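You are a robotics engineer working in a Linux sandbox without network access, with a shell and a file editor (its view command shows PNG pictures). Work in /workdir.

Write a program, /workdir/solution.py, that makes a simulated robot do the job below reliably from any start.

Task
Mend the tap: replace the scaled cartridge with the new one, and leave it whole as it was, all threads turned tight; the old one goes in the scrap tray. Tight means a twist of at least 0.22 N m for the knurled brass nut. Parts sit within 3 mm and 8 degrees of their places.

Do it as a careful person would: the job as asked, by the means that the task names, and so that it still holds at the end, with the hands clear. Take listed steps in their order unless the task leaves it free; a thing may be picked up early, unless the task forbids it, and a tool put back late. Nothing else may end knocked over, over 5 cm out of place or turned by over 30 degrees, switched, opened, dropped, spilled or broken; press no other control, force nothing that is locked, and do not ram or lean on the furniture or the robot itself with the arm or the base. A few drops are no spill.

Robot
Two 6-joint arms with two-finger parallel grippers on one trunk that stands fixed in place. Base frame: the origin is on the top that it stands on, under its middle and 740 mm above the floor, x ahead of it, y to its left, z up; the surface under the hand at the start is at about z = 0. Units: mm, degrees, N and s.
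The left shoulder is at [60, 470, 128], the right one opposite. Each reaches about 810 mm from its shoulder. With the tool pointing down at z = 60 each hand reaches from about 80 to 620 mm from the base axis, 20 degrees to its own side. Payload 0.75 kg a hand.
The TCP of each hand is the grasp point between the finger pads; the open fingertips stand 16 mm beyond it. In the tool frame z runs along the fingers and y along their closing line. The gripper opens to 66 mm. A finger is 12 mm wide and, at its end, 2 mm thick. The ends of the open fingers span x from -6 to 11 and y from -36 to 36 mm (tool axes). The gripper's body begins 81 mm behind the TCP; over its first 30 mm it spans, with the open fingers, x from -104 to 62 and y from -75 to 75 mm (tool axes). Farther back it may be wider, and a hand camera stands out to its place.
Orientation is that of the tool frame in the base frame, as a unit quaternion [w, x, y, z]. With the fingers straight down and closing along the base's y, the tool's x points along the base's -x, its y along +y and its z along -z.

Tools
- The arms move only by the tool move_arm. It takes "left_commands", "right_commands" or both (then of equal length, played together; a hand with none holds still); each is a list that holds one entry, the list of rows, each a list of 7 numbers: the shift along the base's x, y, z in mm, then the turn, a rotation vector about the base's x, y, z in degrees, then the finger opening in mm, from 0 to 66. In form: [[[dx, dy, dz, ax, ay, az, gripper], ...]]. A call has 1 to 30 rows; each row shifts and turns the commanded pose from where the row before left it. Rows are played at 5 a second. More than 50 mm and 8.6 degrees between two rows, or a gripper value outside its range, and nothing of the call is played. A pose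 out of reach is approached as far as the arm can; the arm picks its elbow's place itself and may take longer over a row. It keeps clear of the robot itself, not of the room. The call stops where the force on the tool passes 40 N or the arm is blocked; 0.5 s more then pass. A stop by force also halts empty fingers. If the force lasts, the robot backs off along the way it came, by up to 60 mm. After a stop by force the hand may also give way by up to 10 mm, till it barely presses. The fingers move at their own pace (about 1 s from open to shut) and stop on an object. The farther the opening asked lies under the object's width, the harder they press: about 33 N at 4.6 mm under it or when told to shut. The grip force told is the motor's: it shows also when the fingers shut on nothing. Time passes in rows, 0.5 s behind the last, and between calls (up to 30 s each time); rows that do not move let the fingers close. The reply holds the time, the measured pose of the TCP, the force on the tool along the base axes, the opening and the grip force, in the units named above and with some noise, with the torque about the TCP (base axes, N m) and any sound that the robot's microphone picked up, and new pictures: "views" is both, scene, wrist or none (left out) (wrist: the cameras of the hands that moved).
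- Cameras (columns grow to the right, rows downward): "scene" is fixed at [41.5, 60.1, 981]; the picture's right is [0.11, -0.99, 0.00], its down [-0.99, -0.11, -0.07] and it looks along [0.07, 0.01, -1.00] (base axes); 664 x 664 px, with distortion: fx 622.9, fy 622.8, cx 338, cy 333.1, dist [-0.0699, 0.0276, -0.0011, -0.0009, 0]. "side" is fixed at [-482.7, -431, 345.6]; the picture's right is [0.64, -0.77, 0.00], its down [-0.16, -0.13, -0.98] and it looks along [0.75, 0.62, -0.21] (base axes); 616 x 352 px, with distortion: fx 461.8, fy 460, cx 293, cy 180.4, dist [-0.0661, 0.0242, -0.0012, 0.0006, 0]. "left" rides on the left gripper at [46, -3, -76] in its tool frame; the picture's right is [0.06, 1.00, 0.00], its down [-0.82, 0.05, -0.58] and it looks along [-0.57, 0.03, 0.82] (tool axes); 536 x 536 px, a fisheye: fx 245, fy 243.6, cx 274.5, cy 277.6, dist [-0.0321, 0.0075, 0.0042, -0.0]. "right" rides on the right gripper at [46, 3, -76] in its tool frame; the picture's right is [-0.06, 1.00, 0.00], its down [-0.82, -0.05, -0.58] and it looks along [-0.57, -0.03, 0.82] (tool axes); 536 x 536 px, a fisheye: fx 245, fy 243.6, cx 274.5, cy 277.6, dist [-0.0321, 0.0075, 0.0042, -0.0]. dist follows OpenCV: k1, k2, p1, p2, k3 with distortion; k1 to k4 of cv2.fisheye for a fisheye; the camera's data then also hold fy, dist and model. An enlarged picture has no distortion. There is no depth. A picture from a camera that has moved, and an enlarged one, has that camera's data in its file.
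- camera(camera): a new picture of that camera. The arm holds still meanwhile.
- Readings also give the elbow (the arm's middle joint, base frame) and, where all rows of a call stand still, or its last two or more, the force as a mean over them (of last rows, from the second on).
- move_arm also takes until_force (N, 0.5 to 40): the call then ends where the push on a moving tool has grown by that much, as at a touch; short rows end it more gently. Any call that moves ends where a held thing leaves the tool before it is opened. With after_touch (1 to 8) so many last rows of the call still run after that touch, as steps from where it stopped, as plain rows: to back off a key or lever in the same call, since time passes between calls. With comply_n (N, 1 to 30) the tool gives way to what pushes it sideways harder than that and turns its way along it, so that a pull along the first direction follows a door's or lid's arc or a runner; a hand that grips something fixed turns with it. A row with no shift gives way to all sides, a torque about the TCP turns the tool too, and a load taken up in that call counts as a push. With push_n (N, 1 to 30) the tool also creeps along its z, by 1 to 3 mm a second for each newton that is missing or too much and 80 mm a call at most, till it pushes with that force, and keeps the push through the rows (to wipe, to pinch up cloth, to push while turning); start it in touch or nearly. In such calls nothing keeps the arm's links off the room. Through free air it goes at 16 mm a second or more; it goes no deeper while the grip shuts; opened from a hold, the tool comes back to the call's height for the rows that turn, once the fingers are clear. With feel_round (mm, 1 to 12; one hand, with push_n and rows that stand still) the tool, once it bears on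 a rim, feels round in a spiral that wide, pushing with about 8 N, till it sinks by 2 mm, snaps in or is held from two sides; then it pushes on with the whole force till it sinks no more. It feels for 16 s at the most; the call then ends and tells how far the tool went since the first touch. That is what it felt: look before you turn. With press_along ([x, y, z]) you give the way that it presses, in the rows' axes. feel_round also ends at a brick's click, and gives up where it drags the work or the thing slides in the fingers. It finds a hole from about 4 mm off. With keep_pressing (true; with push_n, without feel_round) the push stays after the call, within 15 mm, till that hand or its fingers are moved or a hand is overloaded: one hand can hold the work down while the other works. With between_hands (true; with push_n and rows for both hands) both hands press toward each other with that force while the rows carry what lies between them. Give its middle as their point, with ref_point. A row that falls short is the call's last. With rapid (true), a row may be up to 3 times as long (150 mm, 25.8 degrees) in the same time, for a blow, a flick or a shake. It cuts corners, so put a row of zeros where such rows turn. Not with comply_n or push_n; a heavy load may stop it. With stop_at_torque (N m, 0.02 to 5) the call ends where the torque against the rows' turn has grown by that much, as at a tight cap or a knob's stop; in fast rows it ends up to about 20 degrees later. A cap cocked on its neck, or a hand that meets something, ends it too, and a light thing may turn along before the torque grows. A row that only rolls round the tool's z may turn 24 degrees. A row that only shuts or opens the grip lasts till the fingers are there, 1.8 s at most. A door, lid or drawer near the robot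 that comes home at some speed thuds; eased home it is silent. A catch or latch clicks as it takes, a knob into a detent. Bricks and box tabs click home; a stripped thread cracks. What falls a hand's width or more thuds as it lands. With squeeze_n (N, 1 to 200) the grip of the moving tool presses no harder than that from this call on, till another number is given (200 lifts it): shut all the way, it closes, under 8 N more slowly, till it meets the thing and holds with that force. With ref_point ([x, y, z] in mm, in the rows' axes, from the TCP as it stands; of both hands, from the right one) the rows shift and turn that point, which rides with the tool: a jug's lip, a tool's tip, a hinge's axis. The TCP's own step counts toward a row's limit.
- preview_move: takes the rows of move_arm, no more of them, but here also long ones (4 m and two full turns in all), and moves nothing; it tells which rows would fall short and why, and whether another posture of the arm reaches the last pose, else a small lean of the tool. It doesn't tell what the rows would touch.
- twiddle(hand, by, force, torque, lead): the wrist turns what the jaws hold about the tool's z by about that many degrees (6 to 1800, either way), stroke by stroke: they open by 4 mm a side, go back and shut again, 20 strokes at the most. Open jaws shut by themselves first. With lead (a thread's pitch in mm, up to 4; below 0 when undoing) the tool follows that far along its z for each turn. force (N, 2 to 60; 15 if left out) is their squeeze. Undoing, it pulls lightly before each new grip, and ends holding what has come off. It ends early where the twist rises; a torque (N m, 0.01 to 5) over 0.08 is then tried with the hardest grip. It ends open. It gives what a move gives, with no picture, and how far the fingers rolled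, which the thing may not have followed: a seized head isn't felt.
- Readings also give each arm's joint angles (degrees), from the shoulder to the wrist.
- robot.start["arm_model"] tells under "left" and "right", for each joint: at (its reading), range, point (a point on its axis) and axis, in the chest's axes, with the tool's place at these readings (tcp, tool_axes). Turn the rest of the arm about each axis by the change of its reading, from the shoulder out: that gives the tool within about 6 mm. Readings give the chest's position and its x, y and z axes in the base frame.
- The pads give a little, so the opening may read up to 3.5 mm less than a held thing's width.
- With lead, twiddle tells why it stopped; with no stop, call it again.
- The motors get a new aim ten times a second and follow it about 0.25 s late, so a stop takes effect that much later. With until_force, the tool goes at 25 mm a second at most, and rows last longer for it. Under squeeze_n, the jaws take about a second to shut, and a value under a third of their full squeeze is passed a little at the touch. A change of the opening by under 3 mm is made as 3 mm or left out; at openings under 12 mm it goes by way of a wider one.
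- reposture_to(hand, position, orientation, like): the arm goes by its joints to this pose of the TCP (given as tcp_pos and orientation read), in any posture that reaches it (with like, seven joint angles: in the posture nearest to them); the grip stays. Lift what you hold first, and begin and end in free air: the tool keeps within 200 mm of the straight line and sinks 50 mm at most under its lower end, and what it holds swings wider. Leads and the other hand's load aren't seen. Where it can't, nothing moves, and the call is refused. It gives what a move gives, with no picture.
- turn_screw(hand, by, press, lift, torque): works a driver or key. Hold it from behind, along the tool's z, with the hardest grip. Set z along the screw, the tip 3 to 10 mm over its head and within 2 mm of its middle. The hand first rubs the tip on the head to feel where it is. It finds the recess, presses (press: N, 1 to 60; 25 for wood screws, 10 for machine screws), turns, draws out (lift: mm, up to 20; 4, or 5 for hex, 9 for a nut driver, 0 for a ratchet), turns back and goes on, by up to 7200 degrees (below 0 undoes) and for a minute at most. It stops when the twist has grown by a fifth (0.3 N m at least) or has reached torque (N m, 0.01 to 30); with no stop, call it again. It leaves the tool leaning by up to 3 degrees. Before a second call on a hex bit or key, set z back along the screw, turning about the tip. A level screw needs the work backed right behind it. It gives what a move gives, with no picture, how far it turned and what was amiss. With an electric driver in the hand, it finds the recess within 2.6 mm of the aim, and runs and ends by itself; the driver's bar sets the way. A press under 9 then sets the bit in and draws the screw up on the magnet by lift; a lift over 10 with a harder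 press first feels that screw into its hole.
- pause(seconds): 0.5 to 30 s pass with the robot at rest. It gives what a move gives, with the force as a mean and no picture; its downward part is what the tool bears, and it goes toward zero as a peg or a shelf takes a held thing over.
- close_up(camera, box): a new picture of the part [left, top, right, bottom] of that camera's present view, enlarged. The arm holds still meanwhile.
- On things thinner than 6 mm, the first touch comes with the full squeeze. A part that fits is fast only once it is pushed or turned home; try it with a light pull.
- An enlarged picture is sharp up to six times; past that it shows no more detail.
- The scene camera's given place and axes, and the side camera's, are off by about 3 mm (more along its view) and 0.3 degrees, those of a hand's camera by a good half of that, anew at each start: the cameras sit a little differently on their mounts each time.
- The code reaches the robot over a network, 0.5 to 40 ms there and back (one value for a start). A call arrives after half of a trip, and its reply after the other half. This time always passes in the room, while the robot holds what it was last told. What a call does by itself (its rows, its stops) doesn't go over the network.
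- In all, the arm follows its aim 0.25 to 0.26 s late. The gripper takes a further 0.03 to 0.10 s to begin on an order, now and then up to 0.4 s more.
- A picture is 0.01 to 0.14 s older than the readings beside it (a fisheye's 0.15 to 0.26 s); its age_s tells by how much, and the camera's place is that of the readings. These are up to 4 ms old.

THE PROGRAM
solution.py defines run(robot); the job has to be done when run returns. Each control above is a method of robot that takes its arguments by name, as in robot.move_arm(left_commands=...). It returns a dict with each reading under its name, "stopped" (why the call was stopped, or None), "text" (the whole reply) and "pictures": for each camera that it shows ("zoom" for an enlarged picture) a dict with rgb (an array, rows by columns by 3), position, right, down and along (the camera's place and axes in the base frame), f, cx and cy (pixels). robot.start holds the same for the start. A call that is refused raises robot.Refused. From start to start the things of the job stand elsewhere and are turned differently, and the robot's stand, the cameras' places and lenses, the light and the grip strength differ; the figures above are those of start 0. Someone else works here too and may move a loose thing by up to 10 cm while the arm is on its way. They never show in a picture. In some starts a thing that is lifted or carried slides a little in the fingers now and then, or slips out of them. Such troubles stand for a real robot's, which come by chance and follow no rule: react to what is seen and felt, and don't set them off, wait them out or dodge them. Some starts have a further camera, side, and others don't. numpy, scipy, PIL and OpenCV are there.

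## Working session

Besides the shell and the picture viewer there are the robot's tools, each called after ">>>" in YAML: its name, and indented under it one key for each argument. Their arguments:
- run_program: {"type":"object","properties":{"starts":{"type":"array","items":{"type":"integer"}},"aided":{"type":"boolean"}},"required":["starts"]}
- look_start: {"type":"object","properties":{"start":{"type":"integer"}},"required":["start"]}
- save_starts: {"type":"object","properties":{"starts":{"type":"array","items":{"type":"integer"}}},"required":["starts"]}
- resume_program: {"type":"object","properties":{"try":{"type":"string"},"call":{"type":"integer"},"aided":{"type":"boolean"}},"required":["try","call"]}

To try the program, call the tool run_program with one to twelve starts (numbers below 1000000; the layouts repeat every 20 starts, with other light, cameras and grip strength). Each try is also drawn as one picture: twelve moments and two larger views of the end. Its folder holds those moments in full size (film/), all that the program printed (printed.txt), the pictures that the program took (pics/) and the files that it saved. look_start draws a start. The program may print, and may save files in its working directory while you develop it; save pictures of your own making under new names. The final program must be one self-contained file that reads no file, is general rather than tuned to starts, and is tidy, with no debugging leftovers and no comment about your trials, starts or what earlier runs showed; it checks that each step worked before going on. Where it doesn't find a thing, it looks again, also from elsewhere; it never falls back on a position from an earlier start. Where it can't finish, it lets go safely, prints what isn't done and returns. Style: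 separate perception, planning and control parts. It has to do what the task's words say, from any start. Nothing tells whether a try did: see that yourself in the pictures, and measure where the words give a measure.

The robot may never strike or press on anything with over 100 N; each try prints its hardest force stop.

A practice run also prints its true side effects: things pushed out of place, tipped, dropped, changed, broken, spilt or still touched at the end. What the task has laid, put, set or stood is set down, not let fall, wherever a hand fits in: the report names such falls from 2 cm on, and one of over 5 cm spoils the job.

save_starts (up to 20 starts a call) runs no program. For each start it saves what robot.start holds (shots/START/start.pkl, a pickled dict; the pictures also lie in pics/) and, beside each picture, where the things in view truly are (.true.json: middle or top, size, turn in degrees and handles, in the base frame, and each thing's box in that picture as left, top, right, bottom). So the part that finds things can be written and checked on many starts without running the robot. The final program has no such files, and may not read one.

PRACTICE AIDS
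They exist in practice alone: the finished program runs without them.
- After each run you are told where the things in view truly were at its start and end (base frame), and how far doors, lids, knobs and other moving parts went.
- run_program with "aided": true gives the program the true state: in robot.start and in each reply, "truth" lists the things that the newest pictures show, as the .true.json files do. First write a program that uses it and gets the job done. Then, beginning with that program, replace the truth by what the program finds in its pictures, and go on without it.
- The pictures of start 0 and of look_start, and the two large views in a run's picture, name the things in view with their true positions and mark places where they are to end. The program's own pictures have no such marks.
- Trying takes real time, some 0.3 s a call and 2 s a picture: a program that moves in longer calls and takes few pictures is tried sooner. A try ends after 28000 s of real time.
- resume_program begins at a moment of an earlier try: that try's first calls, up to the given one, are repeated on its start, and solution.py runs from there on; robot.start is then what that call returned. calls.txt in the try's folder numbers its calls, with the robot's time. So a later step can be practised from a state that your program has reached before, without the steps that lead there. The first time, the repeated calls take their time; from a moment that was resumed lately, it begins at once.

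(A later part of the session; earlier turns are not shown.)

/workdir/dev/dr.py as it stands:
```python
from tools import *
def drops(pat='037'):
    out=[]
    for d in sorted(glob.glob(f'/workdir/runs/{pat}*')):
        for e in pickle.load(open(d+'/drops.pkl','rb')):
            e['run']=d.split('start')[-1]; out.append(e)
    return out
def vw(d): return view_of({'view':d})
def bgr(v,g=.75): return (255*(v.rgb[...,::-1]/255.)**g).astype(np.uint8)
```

```bash
cd /workdir; cat src/g1_scout.py; cat src/d3_fallen.py
```

```text
# ======================================================================================
# The job: looking for things
# ======================================================================================

FOUND, AGREED = 0.45, 0.55  # the least score of a search and the least support of a match


class Scout:
    """Takes the cameras to the things and keeps the bench's record of them up to date."""

    def __init__(self, robot, bench, crew):
        self.robot, self.bench, self.crew = robot, bench, crew
        self.tap_deviations = (7, 7, 5)  # how well the tap's x, y and yaw are known

    # Rough places, by colour

    def look_at_scene(self):
        view = View(self.robot.camera(camera="scene")["pictures"]["scene"])
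        first = self.bench.scene
        view.table_colour = first.table_colour if first else table_colour(view)
        return view

    def spot(self, view, thing, centre=(180, 0), reach=420):
        """Search a view for a thing that stands on the table: its place, or None."""
        bench = self.bench
        beneath = {thing, TRAY if thing is OLD_CARTRIDGE else None} | bench.fitted
        score, place = search(view, thing, np.array(centre), reach,
                              allowed=lambda xy: bench.heights(xy, 5, beneath) == 0)
        return place if score > FOUND else None

    def look_round(self):
        """Views of the bench through the hands' cameras, from one place after another."""
        for hand in sorted(self.crew.hands, key=lambda hand: hand is not self.crew.busy):
            for goal in self.bench.lookouts(hand.arm):
                self.crew.travel(hand, goal, least=goal[2, 3])
                yield hand.look()

    def hunt(self, thing):
        """Look for a thing all over the bench: from above, then through the hands' cameras."""
        self.crew.use(None)
        for view in chain([self.look_at_scene()], self.look_round(), self.look_round()):
            place = self.spot(view, thing)
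            if place is not None:
                self.bench.places[thing] = place
                return
        raise GiveUp(f"the {thing.name} is nowhere to be seen")

    def refresh(self):
        """See from above whether the tray or the new cartridge has been moved."""
        view, places = self.look_at_scene(), self.bench.places
        for thing in (TRAY, NEW_CARTRIDGE):
            if thing in places and thing not in self.bench.fitted:
                place = self.spot(view, thing, places[thing][:2, 3], 130)
                if place is not None and distance(place, places[thing]) > 25:
                    places[thing] = place

    def survey(self):
        bench, crew = self.bench, self.crew
        for hand in crew.hands:
            hand.glide(crew.home(hand), pace=30)
            hand.table_colour = table_colour(hand.look())
        bench.scene = self.look_at_scene()
        for thing in (LEAFLET, TAP, TRAY, NEW_CARTRIDGE):
            region = ((480, 150), 330) if thing is LEAFLET else ()
            place = self.spot(bench.scene, thing, *region)
            if place is not None:
                bench.places[thing] = place
        if TAP not in bench.places:
            self.tap_deviations = (25, 25, 10)
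        for thing in (TAP, TRAY, NEW_CARTRIDGE):
            if thing not in bench.places:
                self.hunt(thing)
        for part in (*COVERS, OLD_CARTRIDGE):
            bench.fit(part)
        self.calibrate(crew.nearest(bench.places[TAP]))

    # The errors of the arms

    def calibrate(self, hand):
        """Learn the errors of an arm's readings by looking at the tap from several places."""
        bench, arm = self.bench, hand.arm
        expected = bench.places[TAP]
        hand.width = OPEN
        for goal in bench.tap_lookouts(arm):
            self.crew.travel(hand, goal, least=goal[2, 3])
            if arm.mount is arm.given_mount:
                hand.measure_mount()
            guess = bench.places[TAP]
            if not arm.sightings:
                score, guess = search(hand.look(), TAP, guess[:2, 3], 80)
                if score < FOUND:
                    continue
            view = hand.look(guess[:3, 3] + [0, 0, 50])
            if not arm.sightings:
                guess = match(view, BOARD, guess, spread(3, 3, 10, 3, 3, 4), bench.on_tap()).pose
            self.sight_tap(hand, view, guess, spread(3, 3, 3, 0.7, 0.7, 1), expected)
        if not arm.sightings:
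            raise Mishap("the tap cannot be made out")
        self.tap_deviations = (0.01, 0.01, 0.01)

    def make_ready(self, hand):
        if not hand.arm.sightings:
            self.calibrate(hand)

    def sight_tap(self, hand, view, guess, covariance, expected):
        bench = self.bench
        hiders = bench.on_tap() + ([(hand.load.shape, hand.load_pose)] if hand.load else [])
        seen = match(view, tap_shape(bench.fitted), guess, covariance, hiders)
        if seen.support > AGREED:
            bench.move_tap(hand.arm.calibrate(view, seen, expected, self.tap_deviations))
            hand.place(view)

    # Exact poses, by edges

    def see_on_tap(self, hand, part):
        """Measure where a part sits on the tap, with the hand over it; tell whether it is there."""
        bench = self.bench
        view = hand.look(carry(bench.seat(part), [0, 0, part.height / 2]))
        seen = match(view, part.shape, bench.places.get(part, bench.seat(part)),
                     spread(1.5, 1.5, 2, 0.3, 0.3, 2), bench.hiders(part))
        if seen.support < AGREED:
            guesses = [bench.seat(part, rise) for rise in np.arange(0, part.entry + 4, 5)]
            seen = best_match(view, part.shape, guesses, spread(2, 2, 3, 3, 3, 5), bench.hiders(part))
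        if seen.support > AGREED:
            bench.fitted.add(part)
            bench.places[part] = levelled(seen.pose)
        return seen.support > AGREED

    def see_on_table(self, hand, part):
        """Measure where a part stands, with the hand over its last known place."""
        known = self.bench.places[part]
        view = hand.look(carry(known, [0, 0, part.height / 2]))
        guess = search(view, part, known[:2, 3], 25, floor=known[2, 3])[1]
        if part is not LEVER:
            guess = upright(*guess[:3, 3], yaw_of(known))
        turns = (0, 30, -30) if part in CARTRIDGES else (0,)
        seen = best_match(view, part.shape, [guess @ upright(yaw=turn) for turn in turns],
                          spread(2, 2, 3, 0.5, 0.5, 7))
        if seen.support < AGREED:
            self.bench.lose(part, known)
            raise Mishap(f"the {part.name} does not stand where it was")
        self.bench.places[part] = levelled(seen.pose)
        return view

    def read_lug(self, hand):
        """Find how the new cartridge is turned, looking from several sides if need be."""
        bench, part = self.bench, NEW_CARTRIDGE
        for twist in (0, 110, -110, 50, -50):
            xy = bench.places[part][:2, 3]
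            yaw = bench.best_yaw(hand.arm, xy, part.height + 34, {part}, twist=twist)
            self.crew.travel(hand, bench.hover(part, yaw), least=120)
            place = find_lug(self.see_on_table(hand, part), bench.places[part])
            if place is not None:
                bench.places[part] = place
                return
        raise Mishap("the lug of the new cartridge does not show")

    def see_load(self, hand):
        """Measure how the part lies in the fingers; the view, or None if it is not made out."""
        part, hiders = hand.load, self.bench.hiders(hand.load)
        view = hand.look(carry(hand.load_pose, [0, 0, part.height / 2]))
        # The part may shift along the pads and swing about the line between them.
        into_part = np.transpose([six(inverse(hand.held) @ from_six(step / 100) @ hand.held) * 100
                                  for step in np.eye(6)])
        covariance = into_part @ spread(2.5, 1, 3, 1, 4, 2) @ into_part.T
        seen = match(view, part.shape, hand.load_pose, covariance, hiders)
        if seen.support < AGREED + 0.1:
            guesses = [hand.pose @ pose((x, 0, z), (0, swing, 0)) @ hand.held
                       for z in (0, 7, 14) for x in (0, -7, 7) for swing in (0, -15, 15)]
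            seen = best_match(view, part.shape, guesses, covariance, hiders)
        if seen.support < AGREED:
            return None
        hand.held = inverse(hand.pose) @ seen.pose
        return view

    # Parts that have slipped, fallen over or been moved

    def leads(self, part):
        """Points where a lost part may lie, the likeliest first."""
        bench = self.bench
        last, crown = bench.lost[part], np.r_[bench.places[TAP][:2, 3], 100]

        def blots(view, before=None):
            return clues(view, part, last[:2, 3], before,
                         allowed=lambda xy: bench.heights(xy, 8, {TRAY}) < 20)

        self.crew.use(None)
        from_above = blots(self.look_at_scene(), bench.scene)
        yield from from_above[:1]
        if bench.at_tap(last, within=130) and last[2, 3] > 60:
            yield crown
        yield from [np.r_[last[:2, 3], 20], *from_above[1:2], crown, *from_above[2:4]]
        for view in self.look_round():
            place = self.spot(view, part)
            yield from blots(view)[:1] if place is None else [np.r_[place[:2, 3], 20]]

    def examine(self, part, point):
        """Look at a point from two sides: how much a pose there is like the part, and that pose."""
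        bench, hand = self.bench, self.crew.nearest(pose(point))
        self.make_ready(hand)
        views = []
        for goal in bench.peepholes(hand.arm, point):
            self.crew.travel(hand, goal, least=goal[2, 3])
            views.append(hand.look(point))
        if len(views) < 2:
            return 0.0, None
        score, placed = Likeness(views, part, point, bench.hiders(part)).find(on_tap=point[2] > 60)
        return score * bench.admits(part, placed), placed

    def locate(self, part):
        """The pose of a lost part. The more leads have been followed, the less proof is asked."""
        best, followed = (0.0, None), []
        for point in self.leads(part):
            if all(np.linalg.norm(point - other) > 30 for other in followed):
                best = max(best, self.examine(part, point), key=SCORE)
                if best[0] > max(0.26 - 0.06 * len(followed), 0.1):
                    return best[1]
                followed.append(point)
        raise GiveUp(f"the {part.name} is nowhere to be seen")

    def find_lost(self, part):
        """Look for a lost part. Note where it stands; if it does not stand, give its pose."""
        bench, crew = self.bench, self.crew
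        tap = bench.places[TAP]
        if bench.at_tap(bench.lost[part], within=50):
            hand = crew.nearest(tap)
            yaw = bench.best_yaw(hand.arm, tap[:2, 3], 190, bench.fitted)
            crew.travel(hand, upright(*tap[:2, 3], 190, yaw) @ DOWN, least=190)
            if self.see_on_tap(hand, part):
                return None
        placed = self.locate(part)
        middle = placed @ pose(part.middle)
        place = upright(*placed[:2, 3], TRAY_FLOOR * bench.in_tray(middle), yaw_of(placed))
        if part is OLD_CARTRIDGE and bench.in_tray(middle):
            bench.places[part] = upright(*middle[:2, 3], TRAY_FLOOR)
            return None
        if tilt_of(placed) < 20 and placed[2, 3] < 12:
            hand, bench.places[part] = crew.nearest(place), place
            yaw = bench.best_yaw(hand.arm, place[:2, 3], part.height + 34, {part})
            with suppress(Mishap):
                crew.travel(hand, bench.hover(part, yaw), least=120)
                self.see_on_table(hand, part)
                return None
        bench.lose(part, middle)
        return placed

    def see_lying(self, hand, part, placed):
        """Correct the position of a part that lies anyhow, as seen from where the hand is now."""
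        middle = carry(placed, part.middle)
        seen = match(hand.look(middle), part.contour, placed, spread(3, 3, 3, 2, 2, 2),
                     self.bench.hiders(part))
        return pose((carry(seen.pose, part.middle) - middle) * (seen.support > FOUND))


def clues(view, part, near, before, allowed):
    """The middles of blots of a part's colour, the clearest and nearest first.

    `before` is an earlier view from the same place, which shows the blots that are not new.
    """
    grid = level_grid((200, 0), 560, 4, 20)
    colours = part.patches[0].colours
    blots = view.sample(view.share(colours), grid)
    if before:
        old = before.sample(before.share(colours), grid)
        change = np.abs(view.sample(view.chroma, grid) - before.sample(before.chroma, grid))[..., 2]
        blots = np.maximum(blots - cv2.dilate(old, None), 0) + 0.3 * np.clip(change - 0.15, 0, 0.5)
    blots = blots * allowed(grid[..., :2])
    score = cv2.GaussianBlur(blots, (0, 0), 4) - cv2.GaussianBlur(blots, (0, 0), 12)
    peaks = (score > 0.03) & (score == cv2.dilate(score, np.ones((19, 19))))
    score /= 1 + np.square((grid[..., :2] - near) / 250).sum(axis=-1)
    return list(grid[peaks][np.argsort(-score[peaks])])


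class Likeness:
    """Finds a part in any attitude near a point, by the edges and colours of several views."""

    def __init__(self, views, part, point, hiders):
        self.views, self.part, self.point, self.hiders = views, part, point, hiders
        self.colours = [view.share(part.patches[0].colours) for view in views]
        self.scales = [view.focal[0] / np.linalg.norm(point - view.pose[:3, 3]) for view in views]
        self.edges = None

    def tolerate(self, miss):
        self.edges = [view.edge_maps(miss * scale) for view, scale in zip(self.views, self.scales)]

    def judge(self, placed, shifts):
        """The best of these shifts of a pose: its score, that per outline point, and the pose."""
        part, scores, count = self.part, np.zeros(len(shifts)), 1e-9
        hiders = [(shape, inverse(where) @ placed) for shape, where in self.hiders]
        for view, edges, colours, scale in zip(self.views, self.edges, self.colours, self.scales):
            to_camera = inverse(view.pose) @ placed
            points, tangents, *_ = part.contour.outline(inverse(to_camera)[:3, 3], hiders)
            shown = view.shows(carry(to_camera, points))
            outline, ahead, body, middle = (view.pixels(carry(to_camera, each)) for each in (
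                points[shown], (points + tangents)[shown], part.body[:60], part.middle))
            moves = view.pixels(carry(to_camera, part.middle + shifts @ placed[:3, :3])) - middle
            along = (ahead - outline) @ [1j, -1]
            facing = np.round(np.angle(along, deg=True) / 15).astype(int) % 12
            near = edges[(facing, *indices(view, outline + moves[:, None]))]
            colour = colours[indices(view, body + moves[:, None])].mean(axis=1, keepdims=True)
            gains = near * np.minimum(0.4 + 1.5 * colour, 1) + 0.2 * colour - 0.35
            scores += gains @ np.abs(along) / scale
            count += np.abs(along).sum() / scale
        best = scores.argmax()
        return scores[best], scores[best] / count, pose(shifts[best]) @ placed

    def polish(self, placed, size):
        """The best pose within about `size` mm and degrees of this one."""
        shifts = cube(size / 2, size / 4, np.array([-1, 0, 1]) * size / 3)
        best, centred = self.judge(placed, shifts), pose(self.part.middle)
        for turn in np.random.default_rng(size).normal(0, 0.6 * size, (16, 3)):
            trial = self.judge(best[2] @ centred @ pose(turn=turn) @ inverse(centred), shifts)
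            best = trial if trial[0] > best[0] else best
        return best

    def find(self, on_tap):
        """The likeliest pose of the part on the tap or on the table: its score and the pose."""
        part, found = self.part, []
        shifts = cube(30, 3, np.arange(0, 55, 9) if on_tap else (0, 8))
        self.tolerate(2.5)
        for tilt, yaws in attitudes(part):
            placed = pose(turn=(0, tilt, 0)) @ pose(-part.middle)
            z = part.seat + part.middle[2] if on_tap else -carry(placed, part.body)[:, 2].min()
            if abs(tilt) < 65 or not on_tap:
                trials = [self.judge(upright(*self.point[:2], z, yaw) @ placed, shifts)
                          for yaw in yaws]
                found += sorted(trials, key=SCORE, reverse=True)[:2]
        for keep, size, miss in ((16, 8, 2), (8, 5, 1.5), (4, 3, 1.2)):
            self.tolerate(miss)
            found.sort(key=SCORE, reverse=True)
            found = [self.polish(each[2], size) for each in found[:keep]]
        return max(found, key=SCORE)[1:]


def indices(view, pixels):
    """The rows and the columns of the picture that are nearest to these places in it."""
    return tuple(np.moveaxis(np.clip(np.round(pixels), 0, view.size - 1).astype(int), -1, 0)[::-1])


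def cube(reach, step, heights):
    return np.vstack([level_grid((0, 0), reach, step, z).reshape(-1, 3) for z in heights])


def attitudes(part):
    """Tilts about the y axis, each with yaws, that cover the ways in which a part may rest."""
    if part is LEVER:
        return [(tilt, range(0, 360, 10)) for tilt in range(-150, 181, 30)]
    return [(tilt, np.linspace(0, 360, max(int(24 * np.sin(np.radians(tilt))), 1), endpoint=False))
            for tilt in range(0, 91 if part is RING else 181, 15)]
```

```bash
cd /workdir; cat src/g2_job.py
```

```text
# ======================================================================================
# The job: handling things
# ======================================================================================

ATTEMPTS = 8
PITCH = 1.33  # of the nut's thread
TIGHT = 0.45  # N m as read, which takes in the friction of the wrist


class Mender:
    def __init__(self, robot):
        self.bench = Bench()
        self.crew = Crew(robot, self.bench)
        self.scout = Scout(robot, self.bench, self.crew)

    def steps(self):
        yield "find the things", self.scout.survey
        for part in COVERS:
            yield f"take off the {part.name}", partial(self.take_off, part)
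        yield "put the scaled cartridge into the scrap tray", self.scrap
        for part in (NEW_CARTRIDGE, *COVERS[::-1]):
            yield f"fit the {part.name}", partial(self.put_on, part)
        yield "move the hands clear", partial(self.crew.use, None)

    def attempt(self, step):
        """Do a step; after a mishap, put things in order and do it again."""
        for count in range(ATTEMPTS):
            try:
                if count:
                    self.recover()
                return step()
            except Mishap as mishap:
                print(f"  {mishap}")
        raise GiveUp("it went wrong again and again")

    # After a mishap

    def recover(self):
        self.empty_hand()
        for part in list(self.bench.lost):
            self.rescue(part)

    def empty_hand(self):
        """Get the hand that is out empty and clear."""
        hand, bench = self.crew.busy, self.bench
        if hand is None:
            return
        hand.set_fingers(hand.width)
        part = hand.load
        if part and hand.opening > 4:
            if part in bench.lost:
                return self.land(hand)
            if part not in bench.places:
                if bench.at_tap(hand.pose):
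                    self.lift(hand, STEM_TOP)
                return self.park(hand, hand.pose[:2, 3])
            hand.touch_down()
        if part:
            bench.lose(part, hand.pose)
        self.let_go(hand)

    def let_go(self, hand):
        self.release(hand)
        hand.rise(max(min(hand.arm.ceiling(hand.pose[:2, 3]), 190) - hand.pose[2, 3], 0))
        hand.width = OPEN

    def rescue(self, part):
        """Find a lost part, and stand it up at a free place unless it stands already."""
        for _ in range(5):
            placed = self.scout.find_lost(part)
            if placed is None:
                del self.bench.lost[part]
                return
            self.land(self.pick_leaning(part, placed))
        raise Mishap(f"the {part.name} does not come to stand")

    def shift(self, part):
        """Move a part that cannot be taken from above to a free place, and begin the step anew."""
        placed = self.bench.places[part]
        self.bench.lose(part, placed)
        self.land(self.pick_leaning(part, placed))
        raise Mishap(f"the {part.name} stood awkwardly and has been moved")

    def pick_leaning(self, part, placed):
        """Take a part that lies anyhow, and give the hand that holds it."""
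        crew = self.crew
        for hand in sorted(crew.hands, key=lambda hand: hand is not crew.nearest(placed)):
            self.scout.make_ready(hand)
            hand.width = wide_opening(part)
            tool = crew.swing_in(hand, grasps(self.bench, hand.arm, part, placed))
            if tool is not None:
                break
        else:
            raise Mishap(f"no hand can get at the {part.name}")
        over, goal = hand.pose, self.scout.see_lying(hand, part, placed) @ tool
        hand.settle(upright(z=45) @ goal, within=2.5)
        hand.glide(upright(z=8) @ goal, pace=8)
        hand.settle(upright(z=8) @ goal, within=1.5)
        hand.glide(goal, pace=4)
        hand.set_fingers(SHUT)
        if all(abs(hand.opening - width) > 6 for width in part.holds.values()):
            raise Mishap(f"the {part.name} is not between the fingers as it should be")
        hand.rise(over[2, 3] - goal[2, 3], pace=8)
        hand.load, hand.held = part, inverse(tool) @ placed
        return hand

    def land(self, hand):
        """Set down a load that lies aslant in the fingers; pressing swings it onto its foot."""
        bench, part = self.bench, hand.load
        near = bench.places[TAP][:2, 3]
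        tool = self.crew.swing_in(hand, landings(bench, hand.arm, part, hand.held, near))
        if tool is None:
            raise GiveUp(f"there is no free place for the {part.name}")
        hand.glide(upright(z=16) @ tool, pace=10)
        hand.touch_down()
        hand.press(10)
        hand.press(1)
        bench.lose(part, hand.load_pose @ pose(part.middle))
        self.release(hand)

    # Picking up and setting down

    def pick(self, hand, part, for_tap=False):
        """Take a part from the tap or from the table, and lift it clear."""
        bench, scout = self.bench, self.scout
        scout.make_ready(hand)
        fitted = part in bench.fitted
        screwed = fitted and part is NUT
        hand.width = min(part.width + 24, OPEN)
        if part is NEW_CARTRIDGE and for_tap and not fitted:
            scout.read_lug(hand)
        yaw = bench.stroke(hand.arm)[0] if screwed else bench.grip_yaw(hand.arm, part, for_tap)
        if yaw is None:
            self.shift(part)
        self.crew.travel(hand, bench.hover(part, yaw), least=120)
        if not fitted:
            scout.see_on_table(hand, part)
        elif not scout.see_on_tap(hand, part):
            bench.lose(part, bench.places[part])
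            raise Mishap(f"the {part.name} does not show on the tap")
        place = bench.places[part]
        if fitted and abs(place[2, 3] - part.seat) < 2.5:
            place[2, 3] = part.seat
        if part.grip_yaws:
            yaw += wrap(yaw_of(place) - yaw, 90)
        goal = upright(*place[:2, 3], place[2, 3] + part.grip, yaw) @ DOWN
        if not (fitted or hand.can_follow([bench.hover(part, yaw), goal])):
            self.shift(part)
        hand.settle(bench.hover(part, yaw), within=2.5)
        hand.glide(upright(z=3) @ goal, pace=10)
        hand.settle(goal, within=1.2, within_height=1.0)
        hand.load, hand.held = part, inverse(goal) @ place
        self.take_hold(hand)
        if screwed:
            self.unscrew(hand)
        if fitted and part is RING:
            self.leave_cartridge(hand)
        self.lift(hand, (NECK_TOP if part in CARTRIDGES else STEM_TOP) if fitted else 0)
        self.check_hold(hand)
        bench.take(part)

    def leave_cartridge(self, hand):
        """Raise the ring a little and make sure that the cartridge under it does not follow."""
        bench = self.bench
        hand.rise(8, pace=4)
        bench.places[RING] = hand.load_pose
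        for part in bench.fitted.intersection(CARTRIDGES):
            if self.scout.see_on_tap(hand, part) and bench.places[part][2, 3] > part.seat + 4:
                bench.fit(part)
                raise Mishap("the fingers have caught the cartridge as well as the ring")

    @staticmethod
    def lift(hand, over):
        """Raise the hand until its load is clear of this height."""
        height = max(over + 14 + hand.held[2, 3], hand.pose[2, 3])
        hand.glide(upright(*hand.pose[:2, 3], height, yaw_of(hand.pose)) @ DOWN, pace=8)

    def take_hold(self, hand):
        hand.set_fingers(SHUT)
        self.check_hold(hand)

    @staticmethod
    def check_hold(hand):
        if abs(hand.opening - hand.load.width) > 3:
            raise Mishap(f"the {hand.load.name} is not between the fingers as it should be")

    @staticmethod
    def release(hand):
        hand.play([np.array([0, 0, 2.5, 0, 0, 0])])
        hand.set_fingers(hand.opening + 20)
        hand.load = None

    def set_down(self, hand, xy, floor=0.0):
        """Stand the part that the hand holds at this place."""
        bench, part = self.bench, hand.load
        self.scout.see_load(hand)
        hand.glide(upright(*xy, floor + 12, yaw_of(hand.load_pose)) @ inverse(hand.held), pace=10)
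        hand.touch_down()
        place = upright(*hand.load_pose[:2, 3], floor, yaw_of(hand.load_pose))
        self.release(hand)
        bench.places[part] = place
        hand.glide(bench.hover(part, yaw_of(hand.pose)))
        self.scout.see_on_table(hand, part)

    def park(self, hand, near, others=()):
        """Stand the hand's load at a free place that the other hands given reach as well."""
        bench, part = self.bench, hand.load
        self.scout.refresh()
        xy = bench.free_spots([each.arm for each in (hand, *others)], part, near)[0]
        twist = hand.arm.twist(hand.pose[:2, 3], yaw_of(hand.pose))
        yaw = bench.best_yaw(hand.arm, xy, part.grip, twist=twist, load=hull(part, hand.held))
        self.crew.travel(hand, upright(*xy, hand.held[2, 3] + 24, yaw) @ DOWN)
        self.set_down(hand, xy)

    def fetch(self, part, goal, for_tap=False):
        """Get a part into a hand that reaches the goal, by way of the table if need be."""
        crew, places = self.crew, self.bench.places
        takers, givers = crew.able(goal), crew.able(places[part])
        if not takers:
            raise GiveUp(f"the place for the {part.name} is out of reach")
        if not givers:
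            self.shift(part)
        if not crew.able(places[part], goal):
            between = (places[part][:2, 3] + goal[:2, 3]) / 2
            self.pick(givers[0], part)
            self.park(givers[0], between, takers[:1])
        hand = next(iter(crew.able(places[part], goal)), takers[0])
        self.pick(hand, part, for_tap)
        return hand

    # The nut

    def regrip(self, hand, yaw):
        """Open the fingers round the nut, turn the wrist to this yaw and take hold again."""
        hand.set_fingers(OPEN)
        arm, xy = hand.arm, hand.pose[:2, 3]
        hand.roll(arm.twist(xy, yaw_of(hand.pose)) - arm.twist(xy, yaw))
        middle = self.bench.seat(NUT, NUT.proud / 2 + NUT.grip)[:3, 3]
        hand.settle(upright(*middle, yaw) @ DOWN, within=1.3)
        self.take_hold(hand)

    def turn_nut(self, hand, angle, **options):
        turned = hand.roll(angle, **options)
        self.check_hold(hand)
        return turned

    def unscrew(self, hand):
        low, high = self.bench.stroke(hand.arm)
        loose = self.bench.places[NUT][2, 3] > NUT.seat + NUT.proud - 1.5
        to_go = 0 if loose else 360 * NUT.proud / PITCH + 90
        for stroke in range(20):
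            height = hand.pose[2, 3]
            if stroke or not loose:
                to_go -= self.turn_nut(hand, -np.clip(to_go + 10, 70, high - low))
            if to_go <= 0:
                hand.rise(10, pace=4)
                if hand.pose[2, 3] - height > 6:
                    return
                hand.play([np.array([0, 0, -10, 0, 0, 0])])
            self.regrip(hand, low)
        raise Mishap("the nut does not come off")

    def screw(self, hand):
        low, high = self.bench.stroke(hand.arm)
        self.turn_nut(hand, min(high - low, 150), pace=15, **pushing(3))
        self.bench.fit(NUT)
        for _ in range(24):
            self.regrip(hand, high)
            self.turn_nut(hand, high - low, pace=10, stop_at_torque=0.15)
            if hand.reply["stopped"]:
                self.regrip(hand, high)
                for _ in range(20):
                    hand.play([np.r_[0, 0, 0, 3 * hand.roll_axis], STILL, STILL])
                    if -hand.torque > TIGHT:
                        return
        raise Mishap("the nut does not come tight")

    # The steps

    def take_off(self, part):
        if part in self.bench.fitted:
            tap = self.bench.places[TAP]
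            hand = self.crew.nearest(tap)
            self.pick(hand, part)
            self.park(hand, tap[:2, 3])

    def scrap(self):
        bench, part = self.bench, OLD_CARTRIDGE
        if bench.in_tray(bench.places[part]):
            return
        self.scout.refresh()
        hand = self.fetch(part, bench.places[TRAY])
        for _ in range(4):
            known = bench.places[TRAY]
            yaw = bench.best_yaw(hand.arm, known[:2, 3], part.grip, {TRAY})
            self.crew.travel(hand, upright(*known[:2, 3], part.grip + 55, yaw) @ DOWN)
            place = self.scout.spot(hand.look(), TRAY, known[:2, 3], 130)
            if place is None:
                self.scout.hunt(TRAY)
                continue
            bench.places[TRAY] = place
            if distance(place, known) < 15:
                self.set_down(hand, place[:2, 3], TRAY_FLOOR)
                break
        if part not in bench.places or not bench.in_tray(bench.places[part]):
            raise Mishap("the scaled cartridge is not in the scrap tray")

    def line_up(self, hand):
        """Bring the hand's load upright over its seat, just short of where it may touch."""
        bench, part = self.bench, hand.load
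        tap = bench.places[TAP]
        if part.grip_yaws:
            yaw = yaw_of(tap) - yaw_of(hand.load_pose) + yaw_of(hand.pose)
        elif part is NUT:
            yaw = bench.stroke(hand.arm)[1]
        else:
            yaws = np.arange(-180, 180, 10.0)
            yaw = yaws[bench.merit_at_tap(hand.arm, part, yaws).argmax()]
        over = NECK_TOP if part in CARTRIDGES else STEM_TOP
        self.crew.travel(hand, upright(*tap[:2, 3], over + 18 + part.grip, yaw) @ DOWN)
        view = self.scout.see_load(hand)
        if view is None or not firmly_held(part, hand.held):
            raise Mishap(f"the {part.name} has shifted in the fingers")
        self.scout.sight_tap(hand, view, tap, spread(1, 1, 1.5, 0.3, 0.3, 0.5), tap)
        turn = 0 if part.grip_yaws else yaw_of(hand.load_pose) - yaw_of(tap)
        goal = bench.seat(part) @ upright(yaw=turn) @ inverse(hand.held)
        hand.settle(upright(z=over + 14 - part.seat) @ goal, within=1.5, lever=part.grip)
        if over > part.seat + part.entry:
            hand.glide(upright(z=part.entry + 13) @ goal, pace=6)
        hand.settle(upright(z=part.entry + 3) @ goal, within=0.8, lever=part.grip, sink=3.5)

    def feel_in(self, hand):
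        """Lower the load onto the tap, working it in where it catches; tell whether it is in."""
        part = hand.load
        depth = part.seat + part.proud + 3
        for count in range(5):
            if count:
                hand.stir(swing=8 if part.grip_yaws and count > 1 else 0)
            hand.touch_down()
            if count and hand.load_pose[2, 3] > depth:
                self.scout.see_load(hand)
            if hand.load_pose[2, 3] < depth:
                return True
            if tilt_of(hand.load_pose) > 5:
                break
        return False

    def insert(self, hand):
        for _ in range(3):
            self.line_up(hand)
            hand.snapped = False
            if self.feel_in(hand):
                return
            self.lift(hand, NECK_TOP if hand.load in CARTRIDGES else STEM_TOP)
        raise Mishap(f"the {hand.load.name} does not go in")

    @staticmethod
    def snap_home(hand):
        for force in (8, 14, 19, 24, 29, 30):
            if not hand.snapped:
                hand.press(force)
        hand.press(1)
        if not hand.snapped:
            raise Mishap(f"the {hand.load.name} does not snap home")

    def put_on(self, part):
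        bench = self.bench
        hand = self.fetch(part, bench.places[TAP], for_tap=True)
        self.insert(hand)
        if part is NUT:
            self.screw(hand)
        elif part.proud:
            self.snap_home(hand)
        self.release(hand)
        bench.fit(part)
        hand.glide(bench.hover(part, yaw_of(hand.pose)))
        if not self.scout.see_on_tap(hand, part) or bench.places[part][2, 3] > part.seat + 2.8:
            raise Mishap(f"the {part.name} does not sit as it should")
        bench.fit(part)


def run(robot):
    mender = Mender(robot)
    steps = list(mender.steps())
    for index, (name, step) in enumerate(steps):
        print(name)
        try:
            mender.attempt(step)
        except (GiveUp, robot.Refused) as reason:
            print(f"Stopped: {reason}. Not done: {'; '.join(name for name, _ in steps[index:])}.")
            with suppress(Mishap, GiveUp, robot.Refused):
                mender.empty_hand()
                mender.crew.use(None)
            return
    print("The tap is mended.")
```

```bash
cd /workdir; cat src/d1_view.py src/d2_lug.py; cat src/c1_shapes.py
```

```text
# ======================================================================================
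# Perception
# ======================================================================================

# Colours as log(red / green) and log(blue / green), counted from those of the table top.
PALETTE = {"table": (0, 0), "grey": (0.2, 0.13), "beige": (0.36, -0.02), "wood": (0.48, -0.2),
           "brass": (0.42, -0.6), "red": (1.05, 0.09), "blue": (-0.3, 0.6)}


class View:
    """A picture, and how points project into it."""

    def __init__(self, picture):
        self.rgb = picture["rgb"]
        self.pose = frame(picture["position"], [picture[k] for k in ("right", "down", "along")])
        self.focal = np.array([picture["f"], picture.get("fy", picture["f"])])
        self.centre = np.array([picture["cx"], picture["cy"]])
        self.lens, self.dist = picture.get("model"), picture.get("dist")
        self.size = np.array(self.rgb.shape[1::-1])
        self.table_colour = None
        self.blind = []  # wedges behind fingers, as inward normals of planes through the camera

    def pixels(self, local):
        """Where points that are given in the camera's frame show."""
        x, y, z = np.moveaxis(np.asarray(local, float), -1, 0)
        k = self.dist
        if self.lens == "fisheye":
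            radius = np.hypot(x, y) + 1e-9
            angle = np.arctan2(radius, z)
            gain = angle * np.polyval([*k[::-1], 1], angle ** 2) / radius
            x, y = x * gain, y * gain
        else:
            x, y = x / np.maximum(z, 1e-3), y / np.maximum(z, 1e-3)
            if self.lens:
                r2 = np.minimum(x * x + y * y, 2)
                gain = np.polyval([k[4], k[1], k[0], 1], r2)
                x, y = (x * gain + 2 * k[2] * x * y + k[3] * (r2 + 2 * x * x),
                        y * gain + 2 * k[3] * x * y + k[2] * (r2 + 2 * y * y))
        return np.stack([x, y], axis=-1) * self.focal + self.centre

    def shows(self, local):
        pixels = self.pixels(local)
        shown = (local[..., 2] > 10) & np.all((pixels > 3) & (pixels < self.size - 4), axis=-1)
        if self.lens == "fisheye":
            shown &= np.linalg.norm(pixels - self.centre, axis=-1) < self.size[0] / 2 - 8
        for normals in self.blind:
            shown &= np.any(local @ normals.T < 0, axis=-1)
        return shown

    def sample(self, image, points):
        """The values of an image where a grid of points shows; 0 where they do not."""
        local = carry(inverse(self.pose), points)
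        pixels = np.where(self.shows(local)[..., None], self.pixels(local), -9)
        return cv2.remap(image, pixels.astype(np.float32), None, cv2.INTER_LINEAR)

    @cached_property
    def smooth(self):
        return cv2.GaussianBlur(self.rgb.astype(np.float32), (0, 0), 0.7)

    @cached_property
    def chroma(self):
        """Each pixel's colour as in the palette, and the logarithm of its brightness."""
        red, green, blue = cv2.split(np.log(cv2.GaussianBlur(self.smooth, (0, 0), 0.8) + 6))
        return np.dstack([red - green, blue - green, green])

    @cached_property
    def shares(self):
        """For each colour of the palette, and for white, how much each pixel is of that colour."""
        chroma = self.chroma - self.table_colour
        miss = np.stack([np.square(chroma[..., :2] - colour).sum(axis=-1)
                         for colour in PALETTE.values()])
        weight = np.exp((miss.min(axis=0) - miss) / 0.012)
        shares = dict(zip(PALETTE, weight / weight.sum(axis=0)))
        shares["white"] = shares["grey"] * np.clip((chroma[..., 2] + 0.7) / 0.3, 0, 1)
        return shares

    def edge_maps(self, width):
        """For twelve directions: how much nearer each pixel is to such an edge than is usual there."""
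        light = 500 * np.log(cv2.GaussianBlur(self.smooth, (0, 0), 0.8) + 12)
        dx, dy = (cv2.Sobel(light, cv2.CV_32F, *order) for order in ((1, 0), (0, 1)))
        edges = cv2.Canny(dx.astype(np.int16), dy.astype(np.int16), 48, 96, L2gradient=True) > 0
        facing = np.angle(np.square(dx + 1j * dy).sum(axis=-1), deg=True) / 2
        maps = []
        for angle in range(0, 180, 15):
            others = np.uint8(~edges | (np.abs(wrap(facing - angle, 180)) > 15))
            near = np.exp(-0.5 * np.square(cv2.distanceTransform(others, cv2.DIST_L2, 3) / width))
            maps.append(near - 0.8 * cv2.GaussianBlur(near, (0, 0), 4 * width))
        return np.stack(maps)

    def share(self, colours):
        return sum(self.shares[name] for name in colours.split()).astype(np.float32)


def level_grid(centre, reach, step, z):
    """A square grid of points; its rows run along x and its columns along y."""
    span = step * np.arange(-int(reach / step), int(reach / step) + 1)
    x, y = np.meshgrid(centre[0] + span, centre[1] + span, indexing="ij")
    return np.stack([x, y, np.full_like(x, z, dtype=float)], axis=-1)


def table_colour(view):
    """The commonest colour where the view shows the table before the robot."""
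    colours = view.sample(view.chroma, level_grid((100, 0), 330, 5, 0)).reshape(-1, 3)
    colours = colours[colours[:, 0] < -0.05]
    if not len(colours):
        raise GiveUp("a camera does not show the table")
    colour = np.median(colours, axis=0)
    for radius in (0.2, 0.1, 0.06):
        miss = np.linalg.norm((colours - colour)[:, :2], axis=1)
        colour = np.median(colours[miss <= max(radius, miss.min())], axis=0)
    return colour


def search(view, thing, centre, reach, floor=0.0, allowed=None):
    """Where, within `reach` of `centre`, the colours fit the thing best: a score and a pose."""
    step = thing.extent / 30
    inner = level_grid((0, 0), thing.extent, step, 0)[..., :2]
    grids = [level_grid(centre, reach + thing.extent, step, floor + p.z) for p in thing.patches]
    planes = [view.sample(view.share(p.colours), grid) for p, grid in zip(thing.patches, grids)]
    places = grids[0][..., :2]
    possible = np.linalg.norm(places - centre[:2], axis=-1) <= reach
    if allowed:
        possible &= allowed(places)
    best = (-np.inf, None)
    for yaw in thing.yaws:
        x, y = np.moveaxis(inner @ upright(yaw=yaw)[:2, :2], -1, 0)
        score = np.where(possible, 0.0, -np.inf)
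        for patch, plane in zip(thing.patches, planes):
            mask = patch.region(x, y).astype(np.float32)
            score += cv2.filter2D(plane, -1, mask * (patch.weight / mask.sum()))
        peak = np.unravel_index(score.argmax(), score.shape)
        if score[peak] > best[0]:
            best = (score[peak], upright(*places[peak], floor, yaw))
    return best


@dataclass
class Match:
    """A shape fitted to a view: its pose, how sharply that is known, and how well edges agree."""
    pose: np.ndarray
    information: np.ndarray
    support: float


def edges_across(view, pixels, normals, cues, reach):
    """The four clearest edges across each outline point: their offsets and their strengths."""
    limit = int(reach.max()) + 4
    offsets = np.arange(-limit, limit + 0.1, 0.5)
    across = pixels[:, None] + offsets[:, None] * normals[:, None]
    sideways = normals[:, None, ::-1] * [-1, 1]
    profile = np.mean([cv2.remap(view.smooth, (across + k * sideways).astype(np.float32), None,
                                 cv2.INTER_LINEAR, borderMode=cv2.BORDER_REPLICATE)
                       for k in (-1.5, 0, 1.5)], axis=0)
    light = profile.mean(axis=-1) + 12
    fall = (profile[:, :-4] - profile[:, 4:]) / cv2.blur(light, (13, 1))[:, 2:-2, None]
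    dimming = fall.mean(axis=-1)
    contrast = np.sqrt(dimming ** 2 + 6 * np.square(fall - dimming[..., None]).sum(axis=-1))
    tint = (profile / light[..., None] * TINTS[cues][:, None]).sum(axis=-1)
    response = np.select([cues[:, None] == ANY, cues[:, None] == DARK], [contrast, -dimming],
                         tint[:, :-4] - tint[:, 4:]).clip(0)
    before, here, after = response[:, :-2], response[:, 1:-1], response[:, 2:]
    offsets = offsets[3:-3]
    height = here * ((here > before) & (here >= after) & (np.abs(offsets) <= reach[:, None]))
    exact = offsets + 0.25 * np.clip((before - after) / (before - 2 * here + after - 1e-9), -1, 1)
    clearest = np.argsort(-height, axis=1)[:, :4]
    exact, height = (np.take_along_axis(values, clearest, axis=1) for values in (exact, height))
    return exact, height ** 2 / (height ** 2 + 0.07 ** 2)


def measure_outline(view, shape, placed, covariance, hiders, least_reach):
    """How the outline's points move with the pose, and the edges found across each of them."""
    to_camera = inverse(view.pose) @ placed
    hiders = [(other, inverse(where) @ placed) for other, where in hiders]
    traced = shape.outline(inverse(to_camera)[:3, 3], hiders)
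    shown = view.shows(carry(to_camera, traced[0]))
    if shown.sum() < 15:
        return None
    points, tangents, outward, cues = (column[shown] for column in traced)
    pixels = view.pixels(carry(to_camera, points))

    def image_of(direction):
        return (view.pixels(carry(to_camera, points + 0.01 * direction)) - pixels) / 0.01

    normals = unit(image_of(tangents)[:, ::-1] * [-1, 1])
    normals[(image_of(outward) * normals).sum(axis=1) < 0] *= -1
    by_shift = np.stack([(image_of(axis) * normals).sum(axis=1) for axis in np.eye(3)], axis=1)
    jacobian = np.c_[by_shift, np.radians(np.cross(points, by_shift))]
    reach = np.clip(2.5 * np.sqrt((jacobian @ covariance * jacobian).sum(axis=1)), least_reach, 30)
    return jacobian, *edges_across(view, pixels, normals, cues, reach)


def agree(jacobian, offsets, strengths, so_far, prior, changes, widths):
    """Draw each trial change of pose to the edges near it; give the best, with its quality."""
    def likelihood(width):
        miss = offsets - (changes @ jacobian.T)[..., None]
        return strengths * np.exp(-0.5 * np.square(miss / width))

    for width in widths:
        near = likelihood(width)
        weight = near / (near.sum(axis=-1, keepdims=True) + 0.15) / max(width, 1) ** 2
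        information = (jacobian.T * weight.sum(axis=-1)[:, None]) @ jacobian
        pull = (weight * offsets).sum(axis=-1) @ jacobian - prior @ so_far
        changes = np.linalg.solve(information + prior, pull[..., None])[..., 0]
    support = likelihood(widths[-1]).max(axis=-1)
    total = changes + so_far
    best = np.argmax(support.sum(axis=1) - (total @ prior * total).sum(axis=1))
    return changes[best], information[best], support[best].mean()


def match(view, shape, guess, covariance, hiders=()):
    """Fit a shape to the edges in a view, from a guess of its pose that is this uncertain."""
    prior, placed = np.linalg.inv(covariance), guess
    random = np.random.default_rng(0)
    for trials, least_reach, widths in ((60, 4, (6, 5, 4, 3, 3, 2, 2, 1.5, 1.5, 1, 1)),
                                        (10, 4, (2, 2, 1.5, 1, 1, 0.8, 0.8)),
                                        (0, 2.5, (1, 1, 0.8, 0.8, 0.8))):
        measured = measure_outline(view, shape, placed, covariance, hiders, least_reach)
        if measured is None:
            return Match(guess, np.zeros((6, 6)), 0.0)
        changes = np.vstack([np.zeros(6), random.multivariate_normal(STILL, covariance, trials)])
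        change, information, support = agree(*measured, six(inverse(guess) @ placed), prior,
                                             changes, widths)
        placed = placed @ from_six(change)
        covariance = np.linalg.inv(information / 25 + prior)
    return Match(placed, information, support)


def best_match(view, shape, guesses, covariance, hiders=()):
    """The best fit from several guesses; a clear one ends the search."""
    best = None
    for guess in guesses:
        seen = match(view, shape, guess, covariance, hiders)
        if best is None or seen.support > best.support:
            best = seen
        if best.support > 0.8:
            break
    return best


def find_lug(view, placed):
    """A cartridge's pose, turned by quarters so that it fits the white lug, if that shows."""
    def whiteness(turned):
        points = LUG.outline((inverse(turned) @ view.pose)[:3, 3])[0]
        if len(points) < 5:
            return 0.0
        white = [view.sample(view.share("grey"), carry(turned @ upright(yaw=aside), points)[None])
                 for aside in (0, -26, 26)]
        return white[0].mean() - np.mean(white[1:])

    options = [placed @ upright(yaw=turn) for turn in (0, 90, 180, 270)]
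    scores = np.array([whiteness(option) for option in options])
    second, first = np.sort(scores)[-2:]
    return options[scores.argmax()] if first > max(second, 0) + 0.35 else None


# ======================================================================================
# What the things look like
# ======================================================================================

# How an edge shows: by any contrast, or by what lies inside it being warmer, bluer, redder or
# darker than what lies outside.
ANY, WARM, BLUE, RED, DARK = range(5)
TINTS = np.array([[0, 0, 0], [1, -0.3, -0.7], [-0.8, -0.2, 1], [1, -0.8, -0.2], [0, 0, 0]])


@dataclass
class Rim:
    """A level circle. Like all edges it is traced as points, tangents and outward directions.

    With `drop` it tops a wall of that height, whose foot is the outline where it faces the eye.
    """
    radius: float
    z: float
    cue: int = ANY
    drop: float = 0.0
    hole: bool = False
    centre: tuple = (0, 0)
    count: int = 60

    def trace(self, eye):
        radial = circle(self.count)
        points = radial * self.radius + [*self.centre, self.z]
        out = -radial if self.hole else radial
        points[((eye - points) * out).sum(axis=1) > 0, 2] -= self.drop
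        return points, np.cross([0, 0, 1], radial), out


@dataclass
class Rod:
    """The two sides of a rod, as the eye sees them. Each end is an ellipse with two half axes."""
    start: tuple
    end: tuple
    first: tuple
    last: tuple
    cue: int = ANY
    count: int = 10

    def trace(self, eye):
        middle = np.linspace(self.start, self.end, self.count, dtype=float)
        halves = np.linspace(self.first, self.last, self.count, dtype=float)
        along = unit(middle[-1] - middle[0])
        axes = np.array([[1, 0, 0], np.cross(along, [1, 0, 0])])
        x, y = ((eye - middle) @ axes.T / halves).T
        angle = np.arctan2(y, x) + np.outer([-1, 1], np.arccos(1 / np.maximum(np.hypot(x, y), 1)))
        out = (np.stack([np.cos(angle), np.sin(angle)], axis=-1) * halves @ axes).reshape(-1, 3)
        return np.tile(middle, (2, 1)) + out, np.tile(along, (len(out), 1)), unit(out)


def wall(radius, low, high, cue=ANY, count=10, top_radius=None):
    """The two sides of a standing cylinder or cone."""
    return Rod((0, 0, low), (0, 0, high), (radius,) * 2, (top_radius or radius,) * 2, cue, count)


@dataclass
class Line:
    """A straight edge; `drop` is as for a rim."""
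    start: tuple
    end: tuple
    out: tuple
    cue: int = ANY
    count: int = 12
    drop: float = 0.0

    def trace(self, eye):
        points = np.linspace(self.start, self.end, self.count, dtype=float)
        if (eye - points[0]) @ self.out > 0:
            points[:, 2] -= self.drop
        along = unit(points[-1] - points[0])
        return points, np.tile(along, (self.count, 1)), np.tile(self.out, (self.count, 1))


def rectangle(half_x, half_y, z, cue, count, drop=0.0, share=0.92):
    """The middle parts of the four sides of a level rectangle."""
    x, y = share * half_x, share * half_y
    return [line for s in (-1, 1) for line in (
        Line((s * half_x, -y, z), (s * half_x, y, z), (s, 0, 0), cue, count, drop),
        Line((-x, s * half_y, z), (x, s * half_y, z), (0, s, 0), cue, count, drop))]


def lathe(heights, radii, bore=None):
    """The test whether points lie well inside a turned body with this profile."""
    def inside(points):
        radius, z = np.hypot(points[..., 0], points[..., 1]), points[..., 2]
        solid = (radius < np.interp(z, heights, radii, -1, -1) - 0.5) & (z < heights[-1] - 0.4)
        return solid if bore is None else solid & (radius > np.interp(z, heights, bore) + 0.5)
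    return inside


def bar(half_width, near, far, middle, slope, half_height):
    """The test whether points lie inside a bar that rises along y."""
    def inside(points):
        x, y, z = np.moveaxis(points, -1, 0)
        return ((np.abs(x) < half_width) & (y > near) & (y < far)
                & (np.abs(z - middle - slope * y) < half_height))
    return inside


@dataclass
class Shape:
    """Edges that show in pictures, and the solids that may hide them."""
    edges: list
    solids: list = field(default_factory=list)

    def outline(self, eye, hiders=()):
        """Points, tangents, outward directions and cues of the edges that the eye can see.

        `hiders` are other shapes, each with the pose that leads from this frame into its own.
        """
        traces = [edge.trace(eye) for edge in self.edges]
        points, tangents, outward = (np.concatenate(column) for column in zip(*traces))
        cues = np.repeat([edge.cue for edge in self.edges], [len(trace[0]) for trace in traces])
        length = np.linalg.norm(eye - points, axis=1)
        depths = np.r_[np.arange(0.6, 10, 0.6), np.arange(10, 200, 2.0)]
        rays = points + (eye - points) * np.minimum(depths[:, None] / length, 1)[..., None]
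        seen = np.ones(len(points), bool)
        for shape, into in [(self, np.eye(4)), *hiders]:
            local = carry(into, rays)
            for inside in shape.solids:
                seen &= ~inside(local).any(axis=0)
        return points[seen], tangents[seen], outward[seen], cues[seen]


def turned(heights, radii, bore=None):
    """The shape of a turned body with this profile, good for any direction of view."""
    profile = list(zip(heights, radii))
    edges = [Rim(radius, z, count=int(1.6 * radius)) for z, radius in profile]
    edges += [wall(radius, low + 1, high - 1, count=int((high - low) / 4), top_radius=top_radius)
              for (low, radius), (high, top_radius) in zip(profile, profile[1:]) if high - low >= 8]
    if bore:
        edges += [Rim(bore[end], heights[end], hole=True, count=int(1.6 * bore[end]))
                  for end in (0, -1)]
    return Shape(edges, [lathe(heights, radii, bore)])


@dataclass
class Patch:
    """A level region that speaks for a thing (or, with a weight below 0, against it) by colour."""
    z: float
    colours: str
    weight: float
    region: callable


def annulus(inner, outer):
    return lambda x, y: (np.hypot(x, y) >= inner) & (np.hypot(x, y) < outer)


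def box(half_x, near, far):
    return lambda x, y: (np.abs(x) < half_x) & (y > near) & (y < far)


def without(region, *holes):
    return lambda x, y: region(x, y) & ~np.any([hole(x, y) for hole in holes], axis=0)


@dataclass
class Block:
    """Room that a thing takes up: a rounded rectangle in plan, and its height."""
    top: float
    radius: float = 0.0
    half_width: float = 0.0
    near: float = 0.0
    far: float = 0.0
    hollow: bool = False  # whether only its outline stands so high

    def distance(self, x, y):
        aside, beyond = np.abs(x) - self.half_width, np.maximum(self.near - y, y - self.far)
        if self.hollow:
            return np.abs(np.maximum(aside, beyond)) - self.radius
        return np.hypot(np.maximum(aside, 0), np.maximum(beyond, 0)) - self.radius


@dataclass(eq=False, repr=False)
class Thing:
    """A thing on the bench. Its frame stands upright in the middle of its underside."""
    name: str
    blocks: list
    extent: float = 0.0  # its patches lie within this distance of its middle
    patches: list = ()
    yaws: range = (0,)  # the headings that its patches tell apart


@dataclass(eq=False, repr=False)
class Part(Thing):
    """A part of the tap. Turned as the tap is, it has its handle along +y or its lug along -y."""
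    shape: Shape = None
    seat: float = 0.0  # height of its underside when it is in place
    proud: float = 0.0  # how far above that it rests until it is pressed or screwed home
    entry: float = 0.0  # how far above that it may first touch the tap on its way in
    grip: float = 0.0  # height of the TCP over its underside when it is held
    width: float = 0.0  # the opening of the fingers on it
    grip_yaws: tuple = ()  # how the tool may be turned against it; any way if there are none
    contour: Shape = None  # a simpler shape, by which it is known in any attitude
    holds: dict = None  # heights at which it may be taken from any side, and its widths there

    @cached_property
    def body(self):
        """Points that are spread evenly through the part."""
        points = np.random.default_rng(0).uniform((-30, -30, 0), (30, 90, 90), (50000, 3))
        return points[np.any([inside(points) for inside in self.contour.solids], axis=0)][:400]

    @property
    def middle(self):
        return (self.body.mean(axis=0) + [0, 0, self.height / 2]) * [0, 1, 0.5]

    @property
    def height(self):
        return max(block.top for block in self.blocks)

    @property
    def radius(self):
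        return self.blocks[0].radius
```

```bash
cd /workdir; cat dev/ed.py; cat build.py; ls dev; cat dev/like1.py; grep -rh "robot's body" --include=*.txt . | sed 's/.*\(.\{120\}robot.s body.\{80\}\).*/\1/' | sort | uniq -c | sort -rn | head -5
```

```text
import glob
def sub(a,b,n=1):
    hits=[f for f in sorted(glob.glob('/workdir/src/*.py')) if a in open(f).read()]
    assert len(hits)==1,(hits,a); s=open(hits[0]).read(); assert n==0 or s.count(a)==n,(s.count(a),a); open(hits[0],'w').write(s.replace(a,b))
def redo(start,end,new):
    """replace from `start` up to (not including) the next `end`"""
    hits=[f for f in sorted(glob.glob('/workdir/src/*.py')) if start in open(f).read()]
    assert len(hits)==1,(hits,start); s=open(hits[0]).read(); assert s.count(start)==1,start; i=s.index(start); j=s.index(end,i+len(start)) if end else len(s); open(hits[0],'w').write(s[:i]+new+s[j:])
import sys,glob
s=''.join(open(f).read() for f in sorted(glob.glob('/workdir/src/*.py'))).rstrip('\n')+'\n'
open('/workdir/dev/sol.py','w').write(s)
a=sys.argv[1:]
if a:
    res=(glob.glob(f'/workdir/runs/{a[1]}*')[0]+'/replies.pkl',int(a[2])) if len(a)>2 else None
    s+=f'\n\n_RESUME={res!r}\n'+''.join(open(f'/workdir/dev/{t}.py').read() for t in a[0].split('+'))
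open('/workdir/solution.py','w').write(s)
__pycache__
base.py
bfit.py
cal4.pkl
dbg.py
dr.py
drop.py
e.py
ed.py
efit.py
ex.py
ex20.py
ex21.py
ex22.py
ex23.py
ex5.py
ex6.py
f1.py
f2.py
f3.py
f4.py
fall.py
fall2.py
fall3.py
k1.py
k2.py
k3.py
k4.pkl
k4.py
like1.py
models.py
plan1.py
rec.py
rec0.py
resc.sh
sh.py
sheet.py
sol.py
sum.py
t1.py
t2.py
t3.py
t4.py
t5.py
t6.py
t7.py
t8.py
tools.py
trunk1.py
x1.py
from dr import *
CEN={'lever':(0,32,18.5)}
def samples(pats):
    out=[]
    for pat in pats:
      for d in sorted(glob.glob(f'/workdir/runs/{pat}*')):
        for e in pickle.load(open(d+'/log.pkl','rb')):
            if e['kind']=='likeness':
                part=PARTS[e['name']]; t=truth_of(e); e['id']=f"{d.split('/')[-1][1:3]}.{d.split('start')[-1]}#{e['n']}"
                e['good']=t is not None and np.linalg.norm(carry(e['pose'],CEN.get(part.name,(0,0,part.height/2)))-t['centre'])<14
                e['t']=t; out.append(e)
    return out
if __name__=='__main__':
    S=samples(['038','040']); ims=[]; lab=[]
    for e in S:
        if e['score']<.07: continue
        part=PARTS[e['name']]; V=[vw(d) for d in e['views']]; hid=hiders_of(e); P=e['pose']
        C=pose(part.middle); M=[match(v,part.contour,P,spread(2.5,2.5,2.5,4,4,4),hid) for v in V]
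        col=[v.sample(v.share('brass' if part is NUT else part.patches[0].colours),carry(P,part.body)[None]).mean() for v in V]
        print(e['id'],e['name'][:4],'GOOD' if e['good'] else '-   ',f"{e['score']:.2f} sup {M[0].support:.2f} {M[1].support:.2f} col {col[0]:.2f} {col[1]:.2f}")
        ims.append(crop(overlay(V[0],[(part.contour,P,hid)]),V[0],carry(P,part.middle),150)); lab.append(e['id']+('+' if e['good'] else ''))
    save(ims[:40],8,220,lab[:40])
      2 right hand would fall short: row 21, 22, 23, 24, 25, 26, 27, 28 (row 21: the arm would meet the robot's body; short by 8.0 mm and 0.0 degrees; no clear posture reaches the last pose from here)
      1  [-11.0, 11.0, 0.0] degrees about the base axes)", 'right hand would fall short': "row 2 (row 2: the arm would meet the robot's body; short by 21.0 mm and 0.0 degrees; no clear posture reaches the last pose from 
```

```bash
cd /workdir; ls; ls tries 2>/dev/null | tail -8; df -h . | tail -1
```

```text
build.py
dev
mont.py
pics
runs
shots
solution.py
src
src_v35
src_v37
start0
view
/dev/vda        252G  6.2G   75G   8% /
```

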